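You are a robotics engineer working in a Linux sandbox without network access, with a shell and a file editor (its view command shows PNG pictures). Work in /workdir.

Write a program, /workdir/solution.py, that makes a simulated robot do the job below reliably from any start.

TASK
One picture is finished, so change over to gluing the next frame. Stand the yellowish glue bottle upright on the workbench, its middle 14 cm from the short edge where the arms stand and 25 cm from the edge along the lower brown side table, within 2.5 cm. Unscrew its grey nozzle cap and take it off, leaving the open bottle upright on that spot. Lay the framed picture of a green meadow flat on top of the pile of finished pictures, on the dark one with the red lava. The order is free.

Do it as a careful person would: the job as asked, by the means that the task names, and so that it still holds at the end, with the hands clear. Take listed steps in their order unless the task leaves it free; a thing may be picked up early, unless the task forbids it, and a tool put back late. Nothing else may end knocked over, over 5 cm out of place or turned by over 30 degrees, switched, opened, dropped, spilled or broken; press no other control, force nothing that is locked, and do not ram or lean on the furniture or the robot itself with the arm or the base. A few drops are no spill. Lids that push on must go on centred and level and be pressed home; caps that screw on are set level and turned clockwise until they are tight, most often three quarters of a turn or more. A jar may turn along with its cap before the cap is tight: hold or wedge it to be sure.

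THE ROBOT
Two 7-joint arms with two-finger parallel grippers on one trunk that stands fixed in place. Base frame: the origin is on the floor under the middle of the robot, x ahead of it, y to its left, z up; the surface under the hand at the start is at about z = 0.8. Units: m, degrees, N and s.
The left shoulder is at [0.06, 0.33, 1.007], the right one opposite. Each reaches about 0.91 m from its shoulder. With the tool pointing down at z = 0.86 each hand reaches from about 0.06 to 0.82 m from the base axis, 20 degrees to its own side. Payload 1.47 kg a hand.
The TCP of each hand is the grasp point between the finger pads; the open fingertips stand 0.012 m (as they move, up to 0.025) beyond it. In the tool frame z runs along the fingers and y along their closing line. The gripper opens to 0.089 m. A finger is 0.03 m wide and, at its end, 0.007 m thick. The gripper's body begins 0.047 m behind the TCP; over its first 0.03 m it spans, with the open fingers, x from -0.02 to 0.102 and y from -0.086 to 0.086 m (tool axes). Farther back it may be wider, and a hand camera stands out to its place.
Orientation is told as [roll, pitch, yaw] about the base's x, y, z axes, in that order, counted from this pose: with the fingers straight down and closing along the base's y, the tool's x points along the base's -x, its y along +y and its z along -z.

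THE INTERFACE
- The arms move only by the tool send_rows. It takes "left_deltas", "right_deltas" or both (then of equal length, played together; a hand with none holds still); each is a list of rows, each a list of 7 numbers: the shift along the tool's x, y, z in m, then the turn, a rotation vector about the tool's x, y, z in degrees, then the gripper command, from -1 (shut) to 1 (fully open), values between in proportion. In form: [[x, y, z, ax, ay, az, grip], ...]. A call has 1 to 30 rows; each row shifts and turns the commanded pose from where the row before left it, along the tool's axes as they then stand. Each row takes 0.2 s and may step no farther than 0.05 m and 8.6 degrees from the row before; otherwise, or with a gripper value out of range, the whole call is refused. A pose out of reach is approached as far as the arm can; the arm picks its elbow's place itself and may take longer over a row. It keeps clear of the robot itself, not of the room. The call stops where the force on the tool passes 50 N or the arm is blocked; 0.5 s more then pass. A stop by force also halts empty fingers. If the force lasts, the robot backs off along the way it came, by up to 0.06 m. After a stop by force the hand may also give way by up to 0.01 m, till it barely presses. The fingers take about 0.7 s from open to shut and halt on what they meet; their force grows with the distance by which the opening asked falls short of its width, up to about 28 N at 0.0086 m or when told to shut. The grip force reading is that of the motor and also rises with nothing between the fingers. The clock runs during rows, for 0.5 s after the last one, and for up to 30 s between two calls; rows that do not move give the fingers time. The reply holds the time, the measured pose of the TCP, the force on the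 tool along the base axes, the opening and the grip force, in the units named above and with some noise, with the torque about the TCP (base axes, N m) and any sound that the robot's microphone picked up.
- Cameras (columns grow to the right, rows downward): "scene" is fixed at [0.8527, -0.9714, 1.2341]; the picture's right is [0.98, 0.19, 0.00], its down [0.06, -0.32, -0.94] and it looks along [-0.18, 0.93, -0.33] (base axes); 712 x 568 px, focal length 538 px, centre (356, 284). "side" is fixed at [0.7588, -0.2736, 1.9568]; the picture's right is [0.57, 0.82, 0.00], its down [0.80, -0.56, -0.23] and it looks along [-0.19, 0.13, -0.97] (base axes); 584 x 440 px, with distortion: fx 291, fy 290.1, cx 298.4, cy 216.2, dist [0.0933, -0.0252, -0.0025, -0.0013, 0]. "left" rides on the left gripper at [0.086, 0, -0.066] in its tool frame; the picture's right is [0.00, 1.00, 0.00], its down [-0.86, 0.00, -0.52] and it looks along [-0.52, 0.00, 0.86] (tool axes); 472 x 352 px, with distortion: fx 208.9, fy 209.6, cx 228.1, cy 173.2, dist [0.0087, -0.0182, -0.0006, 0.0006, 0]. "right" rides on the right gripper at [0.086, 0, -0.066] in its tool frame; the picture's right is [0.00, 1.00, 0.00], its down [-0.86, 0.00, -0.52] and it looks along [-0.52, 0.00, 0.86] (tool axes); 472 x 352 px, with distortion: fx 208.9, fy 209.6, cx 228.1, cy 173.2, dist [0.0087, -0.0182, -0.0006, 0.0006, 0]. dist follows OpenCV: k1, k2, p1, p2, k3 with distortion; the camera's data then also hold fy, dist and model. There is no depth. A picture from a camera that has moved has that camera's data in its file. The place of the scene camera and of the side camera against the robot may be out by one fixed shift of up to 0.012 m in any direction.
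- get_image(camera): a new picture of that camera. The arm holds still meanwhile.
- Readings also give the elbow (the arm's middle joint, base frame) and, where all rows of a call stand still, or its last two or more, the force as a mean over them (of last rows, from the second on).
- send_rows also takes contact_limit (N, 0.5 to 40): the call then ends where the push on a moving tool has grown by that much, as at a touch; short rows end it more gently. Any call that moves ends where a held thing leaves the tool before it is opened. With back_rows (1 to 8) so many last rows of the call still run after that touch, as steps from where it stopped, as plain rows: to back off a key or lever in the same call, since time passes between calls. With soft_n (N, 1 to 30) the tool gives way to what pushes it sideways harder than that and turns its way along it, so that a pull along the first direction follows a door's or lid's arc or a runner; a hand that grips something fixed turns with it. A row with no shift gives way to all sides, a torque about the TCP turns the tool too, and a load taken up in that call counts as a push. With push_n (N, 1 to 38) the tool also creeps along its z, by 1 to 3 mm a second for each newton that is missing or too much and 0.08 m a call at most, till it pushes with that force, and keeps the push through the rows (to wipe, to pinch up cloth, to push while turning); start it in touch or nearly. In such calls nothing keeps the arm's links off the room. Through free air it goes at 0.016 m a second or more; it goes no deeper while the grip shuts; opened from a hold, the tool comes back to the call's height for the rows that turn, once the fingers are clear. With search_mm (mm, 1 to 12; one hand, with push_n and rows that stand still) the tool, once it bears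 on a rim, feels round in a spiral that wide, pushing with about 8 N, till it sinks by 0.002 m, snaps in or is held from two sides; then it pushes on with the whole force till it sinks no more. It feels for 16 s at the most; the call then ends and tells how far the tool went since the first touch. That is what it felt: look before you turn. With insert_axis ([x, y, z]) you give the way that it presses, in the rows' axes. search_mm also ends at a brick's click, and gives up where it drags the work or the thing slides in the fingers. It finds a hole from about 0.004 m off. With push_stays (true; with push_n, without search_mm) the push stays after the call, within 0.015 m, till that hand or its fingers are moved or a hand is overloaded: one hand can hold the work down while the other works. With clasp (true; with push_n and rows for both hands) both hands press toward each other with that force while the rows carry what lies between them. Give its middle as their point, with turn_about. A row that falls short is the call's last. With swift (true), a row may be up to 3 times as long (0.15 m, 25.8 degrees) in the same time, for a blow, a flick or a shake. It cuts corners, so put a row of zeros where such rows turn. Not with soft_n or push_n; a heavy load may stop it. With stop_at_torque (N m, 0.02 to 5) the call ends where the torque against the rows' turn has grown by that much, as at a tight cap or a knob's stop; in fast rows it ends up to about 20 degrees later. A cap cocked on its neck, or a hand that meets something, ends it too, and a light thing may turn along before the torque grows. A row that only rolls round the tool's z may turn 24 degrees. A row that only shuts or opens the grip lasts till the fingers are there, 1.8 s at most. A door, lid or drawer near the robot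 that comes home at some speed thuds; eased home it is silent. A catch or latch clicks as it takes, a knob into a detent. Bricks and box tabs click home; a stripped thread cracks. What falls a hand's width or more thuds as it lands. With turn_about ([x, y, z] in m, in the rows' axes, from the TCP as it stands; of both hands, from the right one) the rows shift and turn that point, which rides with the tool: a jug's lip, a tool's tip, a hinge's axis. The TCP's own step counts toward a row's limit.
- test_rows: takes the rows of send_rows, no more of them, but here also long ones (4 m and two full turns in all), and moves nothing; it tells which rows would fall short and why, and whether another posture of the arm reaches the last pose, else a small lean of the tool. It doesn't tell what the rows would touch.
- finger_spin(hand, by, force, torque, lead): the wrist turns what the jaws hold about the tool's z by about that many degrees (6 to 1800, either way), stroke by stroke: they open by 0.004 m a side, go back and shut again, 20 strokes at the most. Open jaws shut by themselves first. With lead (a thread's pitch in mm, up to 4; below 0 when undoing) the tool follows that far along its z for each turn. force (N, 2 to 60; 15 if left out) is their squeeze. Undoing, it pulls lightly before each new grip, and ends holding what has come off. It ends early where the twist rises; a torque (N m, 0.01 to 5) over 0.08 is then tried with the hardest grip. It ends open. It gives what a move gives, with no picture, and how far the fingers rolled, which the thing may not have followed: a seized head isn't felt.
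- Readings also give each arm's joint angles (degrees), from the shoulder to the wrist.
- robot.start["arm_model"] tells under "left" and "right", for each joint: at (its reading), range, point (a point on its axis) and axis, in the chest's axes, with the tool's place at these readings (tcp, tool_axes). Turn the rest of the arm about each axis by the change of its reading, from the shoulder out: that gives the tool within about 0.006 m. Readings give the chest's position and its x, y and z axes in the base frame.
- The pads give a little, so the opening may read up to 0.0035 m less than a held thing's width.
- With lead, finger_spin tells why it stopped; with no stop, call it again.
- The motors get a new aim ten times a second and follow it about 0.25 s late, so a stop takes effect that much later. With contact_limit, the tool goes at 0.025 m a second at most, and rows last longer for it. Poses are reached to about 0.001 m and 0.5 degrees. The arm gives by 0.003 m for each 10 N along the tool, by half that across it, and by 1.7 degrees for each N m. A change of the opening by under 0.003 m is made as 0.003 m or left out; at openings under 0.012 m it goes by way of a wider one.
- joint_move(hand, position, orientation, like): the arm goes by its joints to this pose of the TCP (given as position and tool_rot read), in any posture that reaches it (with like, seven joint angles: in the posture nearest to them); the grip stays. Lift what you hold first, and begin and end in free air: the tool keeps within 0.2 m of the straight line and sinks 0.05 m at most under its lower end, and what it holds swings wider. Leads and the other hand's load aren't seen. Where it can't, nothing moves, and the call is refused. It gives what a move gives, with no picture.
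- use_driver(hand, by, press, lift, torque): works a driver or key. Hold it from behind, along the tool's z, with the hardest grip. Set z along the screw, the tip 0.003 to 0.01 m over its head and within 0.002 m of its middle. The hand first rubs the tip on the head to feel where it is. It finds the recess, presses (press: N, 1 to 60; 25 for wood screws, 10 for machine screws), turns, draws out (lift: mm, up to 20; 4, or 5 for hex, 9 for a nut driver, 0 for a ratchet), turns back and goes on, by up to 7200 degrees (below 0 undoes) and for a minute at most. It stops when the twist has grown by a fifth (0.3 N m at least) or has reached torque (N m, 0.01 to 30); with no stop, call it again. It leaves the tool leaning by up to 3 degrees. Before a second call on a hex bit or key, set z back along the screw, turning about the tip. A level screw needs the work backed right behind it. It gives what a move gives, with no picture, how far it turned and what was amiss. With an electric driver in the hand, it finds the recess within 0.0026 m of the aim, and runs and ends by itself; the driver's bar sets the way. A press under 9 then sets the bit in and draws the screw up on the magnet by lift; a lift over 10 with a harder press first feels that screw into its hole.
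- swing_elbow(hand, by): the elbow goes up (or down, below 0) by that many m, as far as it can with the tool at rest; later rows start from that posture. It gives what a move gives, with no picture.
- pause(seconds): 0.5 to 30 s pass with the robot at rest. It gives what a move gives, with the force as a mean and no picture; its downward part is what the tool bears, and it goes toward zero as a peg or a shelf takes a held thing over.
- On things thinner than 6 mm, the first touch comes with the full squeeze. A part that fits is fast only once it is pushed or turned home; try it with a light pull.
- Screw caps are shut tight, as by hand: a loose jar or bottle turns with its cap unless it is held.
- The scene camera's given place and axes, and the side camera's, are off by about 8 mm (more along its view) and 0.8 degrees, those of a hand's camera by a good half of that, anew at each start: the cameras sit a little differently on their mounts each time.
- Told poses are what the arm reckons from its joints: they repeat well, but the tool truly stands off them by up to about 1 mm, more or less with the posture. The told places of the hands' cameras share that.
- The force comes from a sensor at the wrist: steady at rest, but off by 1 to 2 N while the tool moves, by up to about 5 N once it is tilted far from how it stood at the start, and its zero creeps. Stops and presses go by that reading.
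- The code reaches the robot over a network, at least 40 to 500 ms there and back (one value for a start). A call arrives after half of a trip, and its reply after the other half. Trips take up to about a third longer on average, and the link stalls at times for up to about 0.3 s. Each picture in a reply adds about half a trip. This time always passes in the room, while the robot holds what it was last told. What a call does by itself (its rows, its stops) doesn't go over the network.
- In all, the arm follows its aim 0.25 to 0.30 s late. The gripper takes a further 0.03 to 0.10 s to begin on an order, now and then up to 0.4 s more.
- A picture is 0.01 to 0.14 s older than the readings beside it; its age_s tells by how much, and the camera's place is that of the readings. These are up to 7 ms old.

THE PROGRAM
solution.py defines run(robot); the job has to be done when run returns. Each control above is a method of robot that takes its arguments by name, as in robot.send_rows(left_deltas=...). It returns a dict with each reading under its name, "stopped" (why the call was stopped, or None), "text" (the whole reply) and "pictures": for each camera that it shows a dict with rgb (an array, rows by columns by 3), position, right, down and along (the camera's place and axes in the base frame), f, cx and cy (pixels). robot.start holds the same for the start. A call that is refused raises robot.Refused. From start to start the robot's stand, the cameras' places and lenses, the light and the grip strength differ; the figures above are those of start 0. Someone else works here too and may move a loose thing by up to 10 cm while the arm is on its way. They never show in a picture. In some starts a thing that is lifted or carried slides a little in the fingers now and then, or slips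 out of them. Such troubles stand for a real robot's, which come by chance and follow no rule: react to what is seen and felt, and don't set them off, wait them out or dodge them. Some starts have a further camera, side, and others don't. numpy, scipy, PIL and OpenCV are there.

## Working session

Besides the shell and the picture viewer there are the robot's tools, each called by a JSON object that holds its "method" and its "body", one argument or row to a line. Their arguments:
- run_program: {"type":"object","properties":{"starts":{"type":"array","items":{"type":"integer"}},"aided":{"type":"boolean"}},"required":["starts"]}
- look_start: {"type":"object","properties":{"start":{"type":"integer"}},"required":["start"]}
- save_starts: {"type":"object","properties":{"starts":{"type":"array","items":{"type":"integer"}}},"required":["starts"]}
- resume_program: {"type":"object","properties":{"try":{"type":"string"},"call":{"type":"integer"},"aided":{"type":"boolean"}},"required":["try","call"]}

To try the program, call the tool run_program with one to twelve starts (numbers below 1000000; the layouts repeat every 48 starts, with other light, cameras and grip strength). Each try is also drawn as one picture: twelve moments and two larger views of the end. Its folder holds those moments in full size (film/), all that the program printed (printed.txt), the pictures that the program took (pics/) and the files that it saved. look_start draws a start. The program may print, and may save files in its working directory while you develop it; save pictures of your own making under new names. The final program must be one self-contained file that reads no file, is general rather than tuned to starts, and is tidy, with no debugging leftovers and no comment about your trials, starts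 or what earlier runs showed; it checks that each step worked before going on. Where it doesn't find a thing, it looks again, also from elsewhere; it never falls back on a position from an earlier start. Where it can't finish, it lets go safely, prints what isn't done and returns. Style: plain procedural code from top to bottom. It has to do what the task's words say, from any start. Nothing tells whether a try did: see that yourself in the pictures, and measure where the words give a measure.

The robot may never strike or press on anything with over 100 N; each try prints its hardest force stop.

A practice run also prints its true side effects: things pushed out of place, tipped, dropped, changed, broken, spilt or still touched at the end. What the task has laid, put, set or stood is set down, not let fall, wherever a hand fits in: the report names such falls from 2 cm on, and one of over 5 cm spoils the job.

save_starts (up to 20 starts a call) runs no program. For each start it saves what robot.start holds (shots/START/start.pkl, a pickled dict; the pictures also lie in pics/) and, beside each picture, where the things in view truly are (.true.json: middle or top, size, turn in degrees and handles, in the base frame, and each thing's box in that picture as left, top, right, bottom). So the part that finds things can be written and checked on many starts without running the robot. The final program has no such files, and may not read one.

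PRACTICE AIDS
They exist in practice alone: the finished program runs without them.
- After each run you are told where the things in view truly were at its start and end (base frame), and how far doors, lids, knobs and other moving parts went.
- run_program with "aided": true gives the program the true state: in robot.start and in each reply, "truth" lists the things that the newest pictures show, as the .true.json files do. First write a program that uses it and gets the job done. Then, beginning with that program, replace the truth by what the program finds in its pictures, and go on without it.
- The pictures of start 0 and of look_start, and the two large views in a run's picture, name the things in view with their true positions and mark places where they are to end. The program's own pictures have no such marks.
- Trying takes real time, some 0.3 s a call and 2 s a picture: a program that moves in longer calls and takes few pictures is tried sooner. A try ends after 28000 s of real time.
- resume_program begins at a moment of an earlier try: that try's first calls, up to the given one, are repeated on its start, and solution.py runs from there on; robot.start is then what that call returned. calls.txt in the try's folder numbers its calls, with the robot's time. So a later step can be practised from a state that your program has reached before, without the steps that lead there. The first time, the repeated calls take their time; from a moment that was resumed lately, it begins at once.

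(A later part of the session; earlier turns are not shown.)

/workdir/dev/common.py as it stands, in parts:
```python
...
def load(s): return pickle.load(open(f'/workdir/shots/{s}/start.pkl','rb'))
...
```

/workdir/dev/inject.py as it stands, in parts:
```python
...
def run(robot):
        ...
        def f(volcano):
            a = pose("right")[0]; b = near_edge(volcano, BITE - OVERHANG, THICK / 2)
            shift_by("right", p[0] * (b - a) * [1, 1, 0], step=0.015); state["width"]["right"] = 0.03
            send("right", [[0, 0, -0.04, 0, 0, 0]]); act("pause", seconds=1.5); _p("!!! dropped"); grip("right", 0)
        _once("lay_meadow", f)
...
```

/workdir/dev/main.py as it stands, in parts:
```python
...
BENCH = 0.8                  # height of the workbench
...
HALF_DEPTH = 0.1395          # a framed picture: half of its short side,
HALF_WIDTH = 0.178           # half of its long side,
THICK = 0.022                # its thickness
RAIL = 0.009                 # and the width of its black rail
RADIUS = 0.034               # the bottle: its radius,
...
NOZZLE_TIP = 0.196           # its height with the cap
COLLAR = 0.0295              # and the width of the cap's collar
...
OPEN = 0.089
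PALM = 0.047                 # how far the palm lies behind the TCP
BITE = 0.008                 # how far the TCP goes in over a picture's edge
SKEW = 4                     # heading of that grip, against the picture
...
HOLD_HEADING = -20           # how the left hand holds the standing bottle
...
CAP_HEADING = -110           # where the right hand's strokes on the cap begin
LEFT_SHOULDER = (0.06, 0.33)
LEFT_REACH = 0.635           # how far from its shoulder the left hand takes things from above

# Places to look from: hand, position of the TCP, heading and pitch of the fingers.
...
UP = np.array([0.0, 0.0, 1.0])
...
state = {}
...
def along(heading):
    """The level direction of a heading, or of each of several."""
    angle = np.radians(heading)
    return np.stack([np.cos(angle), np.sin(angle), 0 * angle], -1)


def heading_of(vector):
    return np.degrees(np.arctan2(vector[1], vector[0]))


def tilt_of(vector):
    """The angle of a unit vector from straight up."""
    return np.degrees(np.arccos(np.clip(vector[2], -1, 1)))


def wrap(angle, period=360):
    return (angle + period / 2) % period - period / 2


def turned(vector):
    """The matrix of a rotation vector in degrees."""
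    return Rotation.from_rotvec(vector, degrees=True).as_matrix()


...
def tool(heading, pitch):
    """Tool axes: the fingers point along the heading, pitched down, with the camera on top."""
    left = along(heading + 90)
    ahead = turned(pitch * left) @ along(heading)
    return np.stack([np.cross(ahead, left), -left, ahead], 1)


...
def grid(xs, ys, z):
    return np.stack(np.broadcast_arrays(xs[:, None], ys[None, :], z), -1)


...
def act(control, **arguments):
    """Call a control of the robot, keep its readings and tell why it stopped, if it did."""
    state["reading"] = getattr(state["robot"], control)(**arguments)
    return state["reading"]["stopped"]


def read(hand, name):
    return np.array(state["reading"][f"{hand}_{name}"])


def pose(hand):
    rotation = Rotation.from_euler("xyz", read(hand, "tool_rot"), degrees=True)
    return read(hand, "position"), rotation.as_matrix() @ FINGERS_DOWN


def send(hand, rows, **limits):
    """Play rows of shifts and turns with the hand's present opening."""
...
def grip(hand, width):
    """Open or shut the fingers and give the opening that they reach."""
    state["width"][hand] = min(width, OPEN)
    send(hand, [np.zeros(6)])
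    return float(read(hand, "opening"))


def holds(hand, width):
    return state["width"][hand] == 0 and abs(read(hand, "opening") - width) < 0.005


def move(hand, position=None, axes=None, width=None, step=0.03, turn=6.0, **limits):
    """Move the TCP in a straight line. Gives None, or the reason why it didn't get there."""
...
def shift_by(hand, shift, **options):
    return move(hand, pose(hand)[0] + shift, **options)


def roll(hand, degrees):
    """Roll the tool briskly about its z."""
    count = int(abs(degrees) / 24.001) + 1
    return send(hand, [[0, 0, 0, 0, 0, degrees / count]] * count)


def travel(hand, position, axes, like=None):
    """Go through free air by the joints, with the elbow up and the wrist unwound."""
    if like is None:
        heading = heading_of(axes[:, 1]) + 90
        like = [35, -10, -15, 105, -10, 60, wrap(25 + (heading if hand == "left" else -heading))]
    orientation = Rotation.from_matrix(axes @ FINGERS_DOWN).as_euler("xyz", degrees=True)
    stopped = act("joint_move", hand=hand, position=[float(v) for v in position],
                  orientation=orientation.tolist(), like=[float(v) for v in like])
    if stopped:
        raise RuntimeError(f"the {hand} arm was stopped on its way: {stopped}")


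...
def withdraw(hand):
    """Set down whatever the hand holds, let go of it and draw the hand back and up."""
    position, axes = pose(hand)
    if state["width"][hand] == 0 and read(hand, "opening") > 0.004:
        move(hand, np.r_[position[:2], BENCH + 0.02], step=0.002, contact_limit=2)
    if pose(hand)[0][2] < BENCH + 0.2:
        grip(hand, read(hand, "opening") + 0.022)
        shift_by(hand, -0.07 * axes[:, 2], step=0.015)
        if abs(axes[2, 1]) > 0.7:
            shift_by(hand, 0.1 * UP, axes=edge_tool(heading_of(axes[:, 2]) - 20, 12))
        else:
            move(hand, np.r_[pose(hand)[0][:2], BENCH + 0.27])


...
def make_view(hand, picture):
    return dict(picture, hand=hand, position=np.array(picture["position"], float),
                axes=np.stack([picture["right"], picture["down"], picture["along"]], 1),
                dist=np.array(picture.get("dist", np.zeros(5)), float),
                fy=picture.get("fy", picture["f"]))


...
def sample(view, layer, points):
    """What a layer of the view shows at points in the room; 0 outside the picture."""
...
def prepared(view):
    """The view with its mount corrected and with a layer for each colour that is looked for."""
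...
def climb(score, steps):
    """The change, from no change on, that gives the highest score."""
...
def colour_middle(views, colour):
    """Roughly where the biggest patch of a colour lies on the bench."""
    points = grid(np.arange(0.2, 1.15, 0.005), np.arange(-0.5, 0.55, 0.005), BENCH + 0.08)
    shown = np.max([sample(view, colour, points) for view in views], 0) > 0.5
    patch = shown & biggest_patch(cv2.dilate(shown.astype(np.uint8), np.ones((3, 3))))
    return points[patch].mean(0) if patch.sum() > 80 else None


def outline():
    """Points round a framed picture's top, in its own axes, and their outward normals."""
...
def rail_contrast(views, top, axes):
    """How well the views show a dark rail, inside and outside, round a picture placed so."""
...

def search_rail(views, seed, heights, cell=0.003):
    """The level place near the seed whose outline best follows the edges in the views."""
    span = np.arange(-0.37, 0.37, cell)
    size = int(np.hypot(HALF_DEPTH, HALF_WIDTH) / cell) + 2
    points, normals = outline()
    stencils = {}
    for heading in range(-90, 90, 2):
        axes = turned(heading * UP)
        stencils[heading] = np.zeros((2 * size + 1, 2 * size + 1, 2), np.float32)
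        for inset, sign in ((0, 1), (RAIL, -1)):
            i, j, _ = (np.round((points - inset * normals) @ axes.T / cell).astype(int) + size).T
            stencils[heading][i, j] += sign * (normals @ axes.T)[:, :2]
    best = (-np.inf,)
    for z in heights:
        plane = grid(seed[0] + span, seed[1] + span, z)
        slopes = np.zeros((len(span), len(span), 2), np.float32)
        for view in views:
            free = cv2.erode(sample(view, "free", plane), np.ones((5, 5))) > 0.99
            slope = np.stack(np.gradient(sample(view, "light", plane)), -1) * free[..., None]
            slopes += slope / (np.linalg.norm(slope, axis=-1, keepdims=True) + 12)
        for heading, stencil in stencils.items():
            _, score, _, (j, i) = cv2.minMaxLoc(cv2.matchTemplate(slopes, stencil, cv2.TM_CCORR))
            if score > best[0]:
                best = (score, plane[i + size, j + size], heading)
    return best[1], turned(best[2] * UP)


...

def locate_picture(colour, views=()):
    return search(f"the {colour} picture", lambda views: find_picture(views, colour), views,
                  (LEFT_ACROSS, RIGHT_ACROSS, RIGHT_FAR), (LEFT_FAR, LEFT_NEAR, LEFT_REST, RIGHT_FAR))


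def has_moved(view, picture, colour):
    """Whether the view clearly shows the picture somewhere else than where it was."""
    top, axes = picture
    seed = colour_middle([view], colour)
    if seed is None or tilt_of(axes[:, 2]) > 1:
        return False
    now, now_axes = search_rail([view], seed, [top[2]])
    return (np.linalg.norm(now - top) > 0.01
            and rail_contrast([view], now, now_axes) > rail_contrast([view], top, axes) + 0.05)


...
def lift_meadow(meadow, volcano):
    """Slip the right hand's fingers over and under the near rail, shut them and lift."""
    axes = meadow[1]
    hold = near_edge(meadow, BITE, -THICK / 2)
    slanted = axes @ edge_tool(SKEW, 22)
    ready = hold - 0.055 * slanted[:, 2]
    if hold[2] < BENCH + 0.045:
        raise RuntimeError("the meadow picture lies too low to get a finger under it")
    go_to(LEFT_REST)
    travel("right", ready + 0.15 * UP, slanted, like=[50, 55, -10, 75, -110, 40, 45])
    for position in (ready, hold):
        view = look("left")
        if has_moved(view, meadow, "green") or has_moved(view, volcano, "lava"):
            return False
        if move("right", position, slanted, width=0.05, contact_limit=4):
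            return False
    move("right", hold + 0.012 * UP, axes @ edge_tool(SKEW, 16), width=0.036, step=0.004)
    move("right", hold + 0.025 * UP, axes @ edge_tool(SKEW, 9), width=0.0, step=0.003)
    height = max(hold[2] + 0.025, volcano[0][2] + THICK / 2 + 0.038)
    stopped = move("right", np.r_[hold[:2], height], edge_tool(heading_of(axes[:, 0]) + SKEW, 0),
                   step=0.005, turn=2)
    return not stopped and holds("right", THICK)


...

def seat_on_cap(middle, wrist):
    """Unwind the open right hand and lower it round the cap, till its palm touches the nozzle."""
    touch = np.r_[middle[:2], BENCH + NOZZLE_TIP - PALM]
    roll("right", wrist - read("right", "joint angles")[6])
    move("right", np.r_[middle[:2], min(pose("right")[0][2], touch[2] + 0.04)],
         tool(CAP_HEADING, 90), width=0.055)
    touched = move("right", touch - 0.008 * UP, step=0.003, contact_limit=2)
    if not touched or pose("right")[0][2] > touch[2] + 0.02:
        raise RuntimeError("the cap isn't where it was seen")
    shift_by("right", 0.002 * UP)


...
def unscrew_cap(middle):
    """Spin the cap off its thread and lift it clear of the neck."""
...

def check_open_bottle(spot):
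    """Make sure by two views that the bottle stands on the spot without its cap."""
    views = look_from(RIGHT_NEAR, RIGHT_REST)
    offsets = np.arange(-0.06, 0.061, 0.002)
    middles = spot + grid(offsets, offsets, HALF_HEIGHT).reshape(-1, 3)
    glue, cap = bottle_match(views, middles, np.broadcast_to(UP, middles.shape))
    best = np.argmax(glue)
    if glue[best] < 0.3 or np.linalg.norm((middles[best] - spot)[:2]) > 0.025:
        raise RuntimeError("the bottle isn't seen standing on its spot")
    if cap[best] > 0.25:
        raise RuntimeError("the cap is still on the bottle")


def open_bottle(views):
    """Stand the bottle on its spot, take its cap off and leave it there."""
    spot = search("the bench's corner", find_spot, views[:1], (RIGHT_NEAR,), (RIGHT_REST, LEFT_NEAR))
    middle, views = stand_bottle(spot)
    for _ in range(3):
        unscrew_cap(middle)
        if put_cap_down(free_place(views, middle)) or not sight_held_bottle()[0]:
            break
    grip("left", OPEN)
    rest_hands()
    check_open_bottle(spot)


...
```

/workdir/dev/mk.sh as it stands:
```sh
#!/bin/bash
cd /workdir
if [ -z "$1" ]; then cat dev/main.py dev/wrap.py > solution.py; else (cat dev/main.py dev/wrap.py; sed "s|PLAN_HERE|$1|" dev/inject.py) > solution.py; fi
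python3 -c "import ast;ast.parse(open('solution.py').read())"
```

```bash
cd /workdir; cp dev/main.py dev/main_v2.py; python3 - <<'E'
s=open('dev/main.py').read()
def rep(a,b):
    global s
    assert s.count(a)==1,(s.count(a),a)
    s=s.replace(a,b)
def between(a,b): return s[s.index(a):s.index(b)]
rep('''def holds(hand, width):
    return state["width"][hand] == 0 and abs(read(hand, "opening") - width) < 0.005
''','''def holds(hand, *widths):
    """Whether the fingers squeeze a thing of one of these widths."""
    return read(hand, "grasp_force") > 8 and min(abs(read(hand, "opening") - widths)) < 0.005
''')
rep('''    if state["width"][hand] == 0 and read(hand, "opening") > 0.004:
''','''    if holds(hand, THICK, COLLAR, 2 * RADIUS):
''')
rep('''def travel(hand, position, axes, like=None):''','''def unwound(hand, heading):
    """About the last joint's angle for a heading of the hand."""
    return wrap(25 + (heading if hand == "left" else -heading))


def travel(hand, position, axes, like=None):''')
rep('''        heading = heading_of(axes[:, 1]) + 90
        like = [35, -10, -15, 105, -10, 60, wrap(25 + (heading if hand == "left" else -heading))]
''','''        like = [35, -10, -15, 105, -10, 60, unwound(hand, heading_of(axes[:, 1]) + 90)]
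''')
rep(between('def search_rail','def locate_picture'),'''def search_rail(views, planes, cell=0.003):
    """The place on one of the planes whose outline best follows the edges in the views."""
    span = np.arange(-0.37, 0.37, cell)
    size = int(np.hypot(HALF_DEPTH, HALF_WIDTH) / cell) + 2
    points, normals = outline()
    stencils = {}
    for heading in range(-44, 45, 2):
        axes = turned(heading * UP)
        stencils[heading] = np.zeros((2 * size + 1, 2 * size + 1, 2), np.float32)
        for inset, sign in ((0, 1), (RAIL, -1)):
            i, j, _ = (np.round((points - inset * normals) @ axes.T / cell).astype(int) + size).T
            stencils[heading][i, j] += sign * (normals @ axes.T)[:, :2]
    best = (-np.inf,)
    for middle, lean in planes:
        plane = middle + grid(span, span, 0.0) @ lean.T
        slopes = np.zeros((len(span), len(span), 2), np.float32)
        for view in views:
            free = cv2.erode(sample(view, "free", plane), np.ones((5, 5))) > 0.99
            slope = np.stack(np.gradient(sample(view, "light", plane)), -1) * free[..., None]
            slopes += slope / (np.linalg.norm(slope, axis=-1, keepdims=True) + 12)
        for heading, stencil in stencils.items():
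            _, score, _, (j, i) = cv2.minMaxLoc(cv2.matchTemplate(slopes, stencil, cv2.TM_CCORR))
            if score > best[0]:
                best = (score, plane[i + size, j + size], lean @ turned(heading * UP))
    return best[1:]


def find_picture(views, colour):
    """The middle of the top of the picture with that colour, and its axes.

    Their x runs along the picture's short side, away from the robot, and their z is its normal.
    The picture is first taken to lie level; where that doesn't fit well, to lean.
    """
    seed = colour_middle(views, colour)
    if seed is None:
        return None
    ring = seed + 0.2 * along(np.arange(0, 360, 10.0))
    views = sorted(views, key=lambda view: np.linalg.norm(view["position"] - seed)
                   - 2 * sample(view, "free", ring).mean())[:3]
    heights = BENCH + np.arange(THICK, 0.13, THICK / 2)
    for leans, enough in (([0], 0.33), ([-20, -10, 0, 10, 20], 0.25)):
        top, axes = search_rail(views, [(np.r_[seed[:2], z], turned([x, y, 0]))
                                        for z in heights for x in leans for y in leans])
        change = climb(lambda c: rail_contrast(views, top + c[:3], turned(c[3:]) @ axes)
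                       - 0.004 * np.hypot(c[3], c[4]), np.repeat([0.003, 1.0], 3))
        top, axes = top + change[:3], turned(change[3:]) @ axes
        if rail_contrast(views, top, axes) > enough:
            return top, axes if tilt_of(axes[:, 2]) > 2.5 else turned(heading_of(axes[:, 0]) * UP)
    return None


''')
rep('''    now, now_axes = search_rail([view], seed, [top[2]])
''','''    now, now_axes = search_rail([view], [(np.r_[seed[:2], top[2]], np.eye(3))])
''')
rep('''    if hold[2] < BENCH + 0.045:
        raise RuntimeError("the meadow picture lies too low to get a finger under it")
''','''    if hold[2] < BENCH + 0.045:
        raise RuntimeError("the meadow picture lies too low to get a finger under it")
    if np.linalg.norm((ready - WRIST * slanted[:, 2])[:2] - RIGHT_SHOULDER) < 0.28:
        raise RuntimeError("the meadow picture lies too near to take it with the elbow up")
''')
rep('''LEFT_SHOULDER = (0.06, 0.33)
''','''LEFT_SHOULDER = (0.06, 0.33)
RIGHT_SHOULDER = (0.06, -0.33)
''')
rep('''PALM = 0.047                 # how far the palm lies behind the TCP
''','''PALM = 0.047                 # how far the palm lies behind the TCP,
WRIST = 0.26                 # and the wrist
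''')
rep(between('def seat_on_cap','def check_open_bottle'),'''def unwind_right(heading):
    roll("right", unwound("right", heading) - read("right", "joint angles")[6])


def seat_on_cap(middle):
    """Unwind the open right hand and lower it round the cap, till its palm touches the nozzle."""
    touch = np.r_[middle[:2], BENCH + NOZZLE_TIP - PALM]
    unwind_right(CAP_HEADING)
    move("right", np.r_[middle[:2], min(pose("right")[0][2], touch[2] + 0.04)],
         tool(CAP_HEADING, 90), width=0.055)
    touched = move("right", touch - 0.008 * UP, step=0.003, contact_limit=2)
    if not touched or pose("right")[0][2] > touch[2] + 0.02:
        raise RuntimeError("the cap isn't where it was seen")
    shift_by("right", 0.002 * UP)


def loosen_cap(middle):
    """Break the cap loose with brisk strokes; where the fingers slip, bear down on it as well."""
    for press in (0, 0.010, 0.013, 0.015, 0.015, 0.015, 0.015, 0.015):
        seat_on_cap(middle)
        send("right", [[0, 0, press / 3, 0, 0, 0]] * 3)
        grip("right", 0)
        if not holds("right", COLLAR):
            raise RuntimeError("the fingers don't meet the cap's collar")
        before = read("right", "moment")[2]
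        stopped = send("right", [[0, 0, -0.0002, 0, 0, -24]] * 6 + [[0, 0, 0, 0, 0, -3]] * 4)
        loose = not stopped and abs(read("right", "moment")[2] - before) < 0.15
        grip("right", 0.055)
        send("right", [[0, 0, -press - 0.003, 0, 0, 0]])
        if loose:
            return
    raise RuntimeError("the cap doesn't come loose")


def take_cap_off(middle):
    """Spin the loosened cap off its thread and lift it clear of the neck."""
    for _ in range(5):
        seat_on_cap(middle)
        stopped = act("finger_spin", hand="right", by=-600, force=22, lead=-3, torque=1.0)
        if stopped and "come off" in stopped:
            grip("right", 0)
            resisted = shift_by("right", 0.03 * UP, step=0.005, contact_limit=5)
            if not (resisted and holds("right", COLLAR)):
                return
        grip("right", 0.055)
        shift_by("right", 0.003 * UP)
    raise RuntimeError("the cap doesn't come off its thread")


def put_cap_down(place):
    """Stand the held cap on the bench. Tells whether it stayed in the fingers till there."""
    if holds("right", COLLAR):
        move("right", np.r_[place[:2], pose("right")[0][2]])
    if holds("right", COLLAR):
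        unwind_right(HOLD_HEADING)
    if holds("right", COLLAR):
        move("right", place + 0.05 * UP, tool(HOLD_HEADING, 90))
    held = holds("right", COLLAR)
    withdraw("right")
    return held


''')
rep('''    for _ in range(3):
        unscrew_cap(middle)
''','''    loosen_cap(middle)
    for _ in range(3):
        take_cap_off(middle)
''')
open('dev/main.py','w').write(s)
E
cd dev; cat > tp.py <<'E'
import pickle,glob,numpy as np,time,sys,main as m
np.set_printoptions(precision=3,suppress=True,linewidth=200)
for f,sets in (('021_start6',[(9,13),(13,16)]),('021_start8',[(9,13),(25,29)]),('021_start7',[(9,13)]),('019_start0',[(13,17)])):
    d=pickle.load(open(f'/workdir/runs/{f}/shots.pkl','rb')); m.state.update(mount=d['mount'],white=d['white'])
    S=d['shots']; V=lambda i:m.prepared(m.make_view(S[i][2],S[i][3]))
    for a,b in sets:
        t=time.time(); vs=[V(i) for i in range(a,b)]; r=m.find_picture(vs,'green')
        print(f,a,S[b-1][4]['framed meadow picture'],r and (r[0]-0.011*r[1][:,2],round(m.heading_of(r[1][:,0])-90),round(m.tilt_of(r[1][:,2])),np.array([m.rail_contrast([w],*r) for w in vs])),round(time.time()-t,1))
E
python3 tp.py
```

```text
021_start6 9 ([0.83, 0.14, 0.875], -95.0, 17) (array([0.831, 0.14 , 0.873]), -94, 17, array([0.272, 0.449, 0.352, 0.367], dtype=float32)) 44.9
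021_start6 13 ([0.83, 0.14, 0.875], -95.0, 17) (array([0.832, 0.141, 0.865]), -94, 18, array([0.348, 0.178, 0.294], dtype=float32)) 43.7
021_start8 9 ([0.702, -0.115, 0.881], -70.0, 13) (array([ 0.702, -0.114,  0.882]), -69, 13, array([0.543, 0.443, 0.385, 0.494], dtype=float32)) 43.9
021_start8 25 ([0.702, -0.115, 0.881], -70.0, 13) (array([ 0.702, -0.114,  0.882]), -69, 13, array([0.551, 0.428, 0.377, 0.519], dtype=float32)) 44.8
021_start7 9 ([0.678, 0.03, 0.897], -88.0, 1) (array([0.677, 0.031, 0.897]), -88, 0, array([0.42 , 0.452, 0.552, 0.508], dtype=float32)) 2.2
019_start0 13 ([0.929, -0.201, 0.899], -86.0, 0) (array([ 0.925, -0.199,  0.9  ]), -87, 0, array([0.411, 0.238, 0.091, 0.269], dtype=float32)) 2.0
```

```bash
cd /workdir; python3 - <<'E'
import glob,re,numpy as np
for f in sorted(glob.glob('runs/02[01]_start*/log.txt')+glob.glob('runs/019*/log.txt')):
    o=[]
    for l in open(f):
        if '= find_picture' in l and 'None' not in l:
            v=eval(re.findall(r'array\((\[[^\]]*\])',l)[-1]); o.append('%.2f'%np.mean(sorted(v)[-3:]))
    if o: print(f.split('/')[1],' '.join(o))
E
```

```text
019_start0 0.45 0.41 0.34 0.31
019_start4 0.52 0.45 0.41 0.50
020_start24 0.51 0.44 0.39 0.48
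020_start25 0.51 0.44 0.45 0.53
020_start26 0.49 0.45 0.38 0.46
020_start27 0.56 0.51 0.47 0.54
020_start28 0.53 0.50 0.44 0.51
020_start29 0.49 0.43 0.41 0.48
020_start30 0.49 0.46 0.41 0.50
020_start31 0.55 0.50 0.45 0.51
020_start32 0.49 0.46 0.42 0.50
020_start33 0.52 0.48 0.42 0.49
020_start34 0.53 0.48 0.45 0.51
020_start35 0.53 0.40 0.42 0.49
021_start6 0.50 0.39
021_start7 0.58 0.52 0.50 0.46 0.53
021_start8 0.50 0.43 0.55 0.55 0.26 0.52 0.27 0.47
```

```bash
cd /workdir; sed -i 's/(\[0\], 0.33), (\[-20, -10, 0, 10, 20\], 0.25)/([0], 0.3), ([-20, -10, 0, 10, 20], 0.2)/' dev/main.py; sed -i 's/state\["width"\]\["right"\] = 0.03$/grip("right", 0.028)/; s/send("right", \[\[0, 0, -0.04, 0, 0, 0\]\]); act/send("right", [[0, 0, -0.09, 0, 0, 0]], swift=True); act/' dev/inject.py; dev/mk.sh '{5:("cap",0),9:("cap",0.3),6:("picture",0.05),10:("picture",0.2),8:("picture",0.6),11:("picture",0.85)}'
```

```text
(no output)
```

{"method": "run_program", "body": {
  "starts": [5,9,6,10,8,11],
  "aided": true
}}

```text
start 5: the program ran to its end; ended at 257 s after 112 calls; force stops 0; side effects: none; picture: runs/022_start5/film.png
truly, at the start (base frame, m): glue bottle middle [0.425, 0.146, 0.834], turned -26.0 degrees; workbench front top [0.44, -0.03, 0.8], turned -90.0 degrees; framed meadow picture middle [0.73, 0.19, 0.877], turned -90.0 degrees; framed volcano picture middle [0.878, -0.202, 0.877], turned -86.0 degrees; nozzle cap middle [0.465, 0.229, 0.834], turned -26.0 degrees; empty picture frame middle [0.388, 0.144, 0.811], turned -92.0 degrees; staple gun middle [0.426, -0.366, 0.811], turned -73.0 degrees; staple gun lever middle [0.382, -0.368, 0.811], turned to -0.0 degrees (shut 0.0, open 26.0); staple magazine middle [0.462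, -0.386, 0.811], slid to 0.0003 (shut 0.0, open 0.09); board offcut middle [0.493, -0.383, 0.801], turned -90.0 degrees; magazine catch middle [0.456, -0.429, 0.811], turned to -0.0 degrees (shut 0.0, open 28.0); pine test block middle [0.73, 0.19, 0.817], turned -90.0 degrees; board offcut middle [0.419, -0.493, 0.776], turned -90.0 degrees; framed night sky picture middle [0.827, -0.194, 0.855], turned -90.0 degrees; framed lagoon picture middle [0.818, -0.198, 0.833], turned -1.0 degrees
truly, at the end (base frame, m): glue bottle middle [0.398, -0.169, 0.866], turned 168.0 degrees; workbench front top [0.44, -0.03, 0.8], turned -90.0 degrees; framed meadow picture middle [0.73, 0.19, 0.877], turned -90.0 degrees; framed volcano picture middle [0.878, -0.202, 0.877], turned -86.0 degrees; magazine catch middle [0.456, -0.429, 0.811], turned to -0.0 degrees (shut 0.0, open 28.0); packing tape roll middle [0.411, -0.538, 0.799], turned -90.0 degrees; staple gun lever middle [0.382, -0.368, 0.811], turned to -0.0 degrees (shut 0.0, open 26.0); staple magazine middle [0.462, -0.386, 0.811], slid to 0.0003 (shut 0.0, open 0.09); staple gun middle [0.426, -0.366, 0.811], turned -73.0 degrees; board offcut middle [0.419, -0.493, 0.776], turned -90.0 degrees
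truly, parts that move: staple gun lever turns from 0 (shut) to 26 (open) degrees: -0 at the start, -0 to -0 on the way, -0 at the end; staple magazine slides from 0 (shut) to 90 (open) mm: 0.3 at the start, 0.3 to 0.3 on the way, 0.3 at the end; magazine catch turns from 0 (shut) to 28 (open) degrees: -0 at the start, -0 to -0 on the way, -0 at the end
5 ('cap', 0)
Done: the meadow picture lies on the pile and the open bottle stands on its spot.

start 9: the program ran to its end; ended at 170 s after 88 calls; force stops 0; side effects: none; picture: runs/022_start9/film.png
truly, at the start (base frame, m): glue bottle middle [0.475, 0.146, 0.834], turned -26.0 degrees; workbench front top [0.49, -0.03, 0.8], turned -90.0 degrees; framed meadow picture middle [0.78, 0.19, 0.877], turned -90.0 degrees; framed volcano picture middle [0.928, -0.202, 0.877], turned -86.0 degrees; nozzle cap middle [0.515, 0.229, 0.834], turned -26.0 degrees; empty picture frame middle [0.438, 0.144, 0.811], turned -92.0 degrees; staple gun middle [0.476, -0.366, 0.811], turned -73.0 degrees; staple gun lever middle [0.432, -0.368, 0.811], turned to -0.0 degrees (shut 0.0, open 26.0); staple magazine middle [0.512, -0.386, 0.811], slid to 0.0003 (shut 0.0, open 0.09); board offcut middle [0.543, -0.383, 0.801], turned -90.0 degrees; magazine catch middle [0.506, -0.429, 0.811], turned to -0.0 degrees (shut 0.0, open 28.0)
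truly, at the end (base frame, m): glue bottle middle [0.45, -0.167, 0.866], turned 170.0 degrees; workbench front top [0.49, -0.03, 0.8], turned -90.0 degrees; framed meadow picture middle [0.78, 0.19, 0.877], turned -90.0 degrees; framed volcano picture middle [0.928, -0.202, 0.877], turned -86.0 degrees; packing tape roll middle [0.461, -0.538, 0.799], turned -90.0 degrees; staple gun lever middle [0.432, -0.368, 0.811], turned to -0.0 degrees (shut 0.0, open 26.0); magazine catch middle [0.506, -0.429, 0.811], turned to -0.0 degrees (shut 0.0, open 28.0); staple magazine middle [0.512, -0.386, 0.811], slid to 0.0003 (shut 0.0, open 0.09); staple gun middle [0.476, -0.366, 0.811], turned -73.0 degrees; board offcut middle [0.469, -0.493, 0.776], turned -90.0 degrees; board offcut middle [0.543, -0.383, 0.801], turned -90.0 degrees
truly, parts that move: staple gun lever turns from 0 (shut) to 26 (open) degrees: -0 at the start, -0 to -0 on the way, -0 at the end; staple magazine slides from 0 (shut) to 90 (open) mm: 0.3 at the start, 0.3 to 0.3 on the way, 0.3 at the end; magazine catch turns from 0 (shut) to 28 (open) degrees: -0 at the start, -0 to -0 on the way, -0 at the end
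9 ('cap', 0.3)
Done: the meadow picture lies on the pile and the open bottle stands on its spot.

start 6: the program ran to its end; ended at 150 s after 81 calls; force stops 0; side effects: none; picture: runs/022_start6/film.png
truly, at the start (base frame, m): glue bottle middle [0.475, 0.146, 0.834], turned -26.0 degrees; workbench front top [0.49, -0.03, 0.8], turned -90.0 degrees; framed meadow picture middle [0.78, 0.19, 0.877], turned -90.0 degrees; framed volcano picture middle [0.928, -0.202, 0.877], turned -86.0 degrees; empty picture frame middle [0.438, 0.144, 0.811], turned -92.0 degrees; nozzle cap middle [0.515, 0.229, 0.834], turned -26.0 degrees; staple gun middle [0.476, -0.366, 0.811], turned -73.0 degrees; staple gun lever middle [0.432, -0.368, 0.811], turned to -0.0 degrees (shut 0.0, open 26.0); staple magazine middle [0.512, -0.386, 0.811], slid to 0.0003 (shut 0.0, open 0.09)
truly, at the end (base frame, m): glue bottle middle [0.475, 0.146, 0.834], turned -26.0 degrees; workbench front top [0.49, -0.03, 0.8], turned -90.0 degrees; framed meadow picture middle [0.917, -0.196, 0.899], turned -86.0 degrees; framed volcano picture middle [0.928, -0.202, 0.877], turned -86.0 degrees; packing tape roll middle [0.461, -0.538, 0.799], turned -90.0 degrees; staple gun lever middle [0.432, -0.368, 0.811], turned to -0.0 degrees (shut 0.0, open 26.0); magazine catch middle [0.506, -0.429, 0.811], turned to -0.0 degrees (shut 0.0, open 28.0); staple magazine middle [0.512, -0.386, 0.811], slid to 0.0003 (shut 0.0, open 0.09); staple gun middle [0.476, -0.366, 0.811], turned -73.0 degrees; board offcut middle [0.469, -0.493, 0.776], turned -90.0 degrees; moulding chip middle [0.508, -0.525, 0.777], turned -90.0 degrees; board offcut middle [0.543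, -0.383, 0.801], turned -90.0 degrees
truly, parts that move: staple gun lever turns from 0 (shut) to 26 (open) degrees: -0 at the start, -0 to -0 on the way, -0 at the end; staple magazine slides from 0 (shut) to 90 (open) mm: 0.3 at the start, 0.3 to 0.3 on the way, 0.3 at the end; magazine catch turns from 0 (shut) to 28 (open) degrees: -0 at the start, -0 to -0 on the way, -0 at the end
6 ('picture', 0.05)
Done: the meadow picture lies on the pile and the open bottle stands on its spot.

start 10: the program ran to its end; ended at 104 s after 42 calls; force stops 0; side effects: duct tape was pushed out of place; picture: runs/022_start10/film.png
truly, at the start (base frame, m): glue bottle middle [0.375, 0.146, 0.834], turned -26.0 degrees; workbench front top [0.39, -0.03, 0.8], turned -90.0 degrees; framed meadow picture middle [0.68, 0.19, 0.877], turned -90.0 degrees; framed volcano picture middle [0.828, -0.202, 0.877], turned -86.0 degrees; nozzle cap middle [0.415, 0.229, 0.834], turned -26.0 degrees; empty picture frame middle [0.338, 0.144, 0.811], turned -92.0 degrees; pine test block middle [0.68, 0.19, 0.817], turned -90.0 degrees; staple gun middle [0.376, -0.366, 0.811], turned -73.0 degrees; staple gun lever middle [0.332, -0.368, 0.811], turned to -0.0 degrees (shut 0.0, open 26.0); staple magazine middle [0.412, -0.386, 0.811], slid to 0.0003 (shut 0.0, open 0.09); board offcut middle [0.443, -0.383, 0.801], turned -90.0 degrees; magazine catch middle [0.406, -0.429, 0.811], turned to -0.0 degrees (shut 0.0, open 28.0)
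truly, at the end (base frame, m): glue bottle middle [0.326, 0.133, 0.834], turned 152.0 degrees; workbench front top [0.39, -0.03, 0.8], turned -90.0 degrees; framed meadow picture middle [0.575, 0.114, 0.866], turned -24.0 degrees; framed volcano picture middle [0.828, -0.202, 0.878], turned -86.0 degrees; magazine catch middle [0.406, -0.429, 0.811], turned to -0.0 degrees (shut 0.0, open 28.0); packing tape roll middle [0.361, -0.538, 0.799], turned -90.0 degrees; staple magazine middle [0.412, -0.386, 0.811], slid to 0.0003 (shut 0.0, open 0.09); staple gun lever middle [0.332, -0.368, 0.811], turned to -0.0 degrees (shut 0.0, open 26.0); staple gun middle [0.376, -0.366, 0.811], turned -73.0 degrees; board offcut middle [0.443, -0.383, 0.801], turned -90.0 degrees; board offcut middle [0.369, -0.493, 0.776], turned -90.0 degrees; moulding chip middle [0.408, -0.525, 0.777], turned -90.0 degrees; staple box middle [0.513, -0.518, 0.789], turned 179.0 degrees
truly, parts that move: staple gun lever turns from 0 (shut) to 26 (open) degrees: -0 at the start, -0 to -0 on the way, -0 at the end; staple magazine slides from 0 (shut) to 90 (open) mm: 0.3 at the start, 0.3 to 0.3 on the way, 0.3 at the end; magazine catch turns from 0 (shut) to 28 (open) degrees: -0 at the start, -0 to -0 on the way, -0 at the end
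10 ('picture', 0.2)
Not done: laying the meadow picture on the pile (the meadow picture lies too low to get a finger under it)

start 8: the program ran to its end; ended at 81 s after 42 calls; force stops 0; side effects: none; picture: runs/022_start8/film.png
truly, at the start (base frame, m): glue bottle middle [0.425, 0.146, 0.834], turned -26.0 degrees; workbench front top [0.44, -0.03, 0.8], turned -90.0 degrees; framed meadow picture middle [0.73, 0.19, 0.877], turned -90.0 degrees; framed volcano picture middle [0.878, -0.202, 0.877], turned -86.0 degrees; nozzle cap middle [0.465, 0.229, 0.834], turned -26.0 degrees; empty picture frame middle [0.388, 0.144, 0.811], turned -92.0 degrees; staple gun middle [0.426, -0.366, 0.811], turned -73.0 degrees; staple gun lever middle [0.382, -0.368, 0.811], turned to -0.0 degrees (shut 0.0, open 26.0); staple magazine middle [0.462, -0.386, 0.811], slid to 0.0003 (shut 0.0, open 0.09); board offcut middle [0.493, -0.383, 0.801], turned -90.0 degrees; magazine catch middle [0.456, -0.429, 0.811], turned to -0.0 degrees (shut 0.0, open 28.0)
truly, at the end (base frame, m): glue bottle middle [0.425, 0.146, 0.834], turned -26.0 degrees; workbench front top [0.44, -0.03, 0.8], turned -90.0 degrees; framed meadow picture middle [0.708, -0.092, 0.88], turned -60.0 degrees; framed volcano picture middle [0.878, -0.202, 0.878], turned -86.0 degrees; magazine catch middle [0.456, -0.429, 0.811], turned to -0.0 degrees (shut 0.0, open 28.0); packing tape roll middle [0.411, -0.538, 0.799], turned -90.0 degrees; staple gun lever middle [0.382, -0.368, 0.811], turned to -0.0 degrees (shut 0.0, open 26.0); staple magazine middle [0.462, -0.386, 0.811], slid to 0.0003 (shut 0.0, open 0.09); staple gun middle [0.426, -0.366, 0.811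], turned -73.0 degrees; board offcut middle [0.419, -0.493, 0.776], turned -90.0 degrees; board offcut middle [0.493, -0.383, 0.801], turned -90.0 degrees
truly, parts that move: staple gun lever turns from 0 (shut) to 26 (open) degrees: -0 at the start, -0 to -0 on the way, -0 at the end; staple magazine slides from 0 (shut) to 90 (open) mm: 0.3 at the start, 0.3 to 0.3 on the way, 0.3 at the end; magazine catch turns from 0 (shut) to 28 (open) degrees: -0 at the start, -0 to -0 on the way, -0 at the end
8 ('picture', 0.6)
Not done: laying the meadow picture on the pile (the meadow picture lies too near to take it with the elbow up)

start 11: the program ran to its end; ended at 113 s after 42 calls; force stops 0; side effects: none; picture: runs/022_start11/film.png
truly, at the start (base frame, m): glue bottle middle [0.425, 0.146, 0.834], turned -26.0 degrees; workbench front top [0.44, -0.03, 0.8], turned -90.0 degrees; framed meadow picture middle [0.73, 0.19, 0.877], turned -90.0 degrees; framed volcano picture middle [0.878, -0.202, 0.877], turned -86.0 degrees; nozzle cap middle [0.465, 0.229, 0.834], turned -26.0 degrees; empty picture frame middle [0.388, 0.144, 0.811], turned -92.0 degrees; staple gun middle [0.426, -0.366, 0.811], turned -73.0 degrees; staple gun lever middle [0.382, -0.368, 0.811], turned to -0.0 degrees (shut 0.0, open 26.0); staple magazine middle [0.462, -0.386, 0.811], slid to 0.0003 (shut 0.0, open 0.09); board offcut middle [0.493, -0.383, 0.801], turned -90.0 degrees
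truly, at the end (base frame, m): glue bottle middle [0.425, 0.146, 0.834], turned -26.0 degrees; workbench front top [0.44, -0.03, 0.8], turned -90.0 degrees; framed meadow picture middle [0.637, -0.171, 0.857], turned -97.0 degrees; framed volcano picture middle [0.878, -0.202, 0.877], turned -86.0 degrees; magazine catch middle [0.456, -0.429, 0.811], turned to -0.0 degrees (shut 0.0, open 28.0); packing tape roll middle [0.411, -0.538, 0.799], turned -90.0 degrees; staple gun lever middle [0.382, -0.368, 0.811], turned to -0.0 degrees (shut 0.0, open 26.0); staple magazine middle [0.462, -0.386, 0.811], slid to 0.0003 (shut 0.0, open 0.09); staple gun middle [0.426, -0.366, 0.811], turned -73.0 degrees; board offcut middle [0.419, -0.493, 0.776], turned -90.0 degrees
truly, parts that move: staple gun lever turns from 0 (shut) to 26 (open) degrees: -0 at the start, -0 to -0 on the way, -0 at the end; staple magazine slides from 0 (shut) to 90 (open) mm: 0.3 at the start, 0.3 to 0.3 on the way, 0.3 at the end; magazine catch turns from 0 (shut) to 28 (open) degrees: -0 at the start, -0 to -0 on the way, -0 at the end
11 ('picture', 0.85)
Not done: laying the meadow picture on the pile (the meadow picture lies too low to get a finger under it)
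```

```bash
cd /workdir; for s in 5 9; do sed -n '/!!! dropped/,$p' runs/022_start$s/log.txt | grep "nozzle cap\|finge\|fit_bottle" | cut -c1-230 | uniq | tail -9; echo; done; dev/mk.sh; cat > dev/sum.py <<'E'
import glob,re,sys,numpy as np
for f in sorted(glob.glob(f'/workdir/runs/{sys.argv[1]}_start*/log.txt')):
    L=open(f).read(); T={}
    for n,v in re.findall(r'> ([a-z ]+) (\(.*\))',L): T.setdefault(n,[]).append(eval(v))
    o=f.split('/')[-2]+' lost:'+str(re.findall(r'(\d+) (\w+) .*left the tool',L))+' strokes:%d'%(len(re.findall('loosen_cap',L))//5)+' spins:%d'%len(re.findall(' finge ',L))
    o+=' lifts:%d'%len(re.findall(r'lift_meadow joint r',L))+' pushes:%d'%len(re.findall(r'push_meadow joint r',L))+' grasps:%d'%len(re.findall(r'grasp_lying joint',L))
    o+=' moved:%d'%len(re.findall(r"has_moved \('\w+', (?:np.)?True",L))+' none:%d'%len(re.findall(r"find_picture \('\w+', None",L))+' ref:%d'%L.count('REFUSED')
    if T:
        m=T['framed meadow picture']; o+=' droop:%s'%[t[2] for t in m if t[0][2]>0.905]+' cap:'+str(T['nozzle cap'][-1])
        b=[t[0] for t in T['glue bottle'] if t[2]==90 and t[0][2]<0.84]; o+=' bmove:%.3f'%np.linalg.norm(np.subtract(b[0],b[-1]))
    print(o)
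E
```

```text
    = fit_bottle (array([ 0.3992, -0.1658,  0.8439]), -106, np.float64(1.5), [[0.7599999904632568, 0.7400000095367432], [0.6399999856948853, 0.7300000190734863], [0.7200000286102295, 0.6600000262260437]]) 0.4s
92 take_cap_off finge r t215 [0.3976, -0.1686, 0.965] [-0.1, 0.2, 9.3] F [-0.4, 0.0, 0.1] M [-0.02, -0.01, -0.01] o 0.0296 27.7 q [38, -18, -11, 136, -4, 63, -160] STOP it has come off its thread and is still held fingers rolled: 
        > nozzle cap ([0.399, -0.168, 0.969], -85.0, 0)
        > nozzle cap ([0.399, -0.168, 0.999], -85.0, 0)
        > nozzle cap ([0.531, -0.179, 0.999], -85.0, 0)
        > nozzle cap ([0.527, -0.179, 0.998], 58.0, 1)
        > nozzle cap ([0.526, -0.18, 0.855], 66.0, 0)
        > nozzle cap ([0.527, -0.18, 0.838], 66.0, 0)

    = fit_bottle None 0.8s
```

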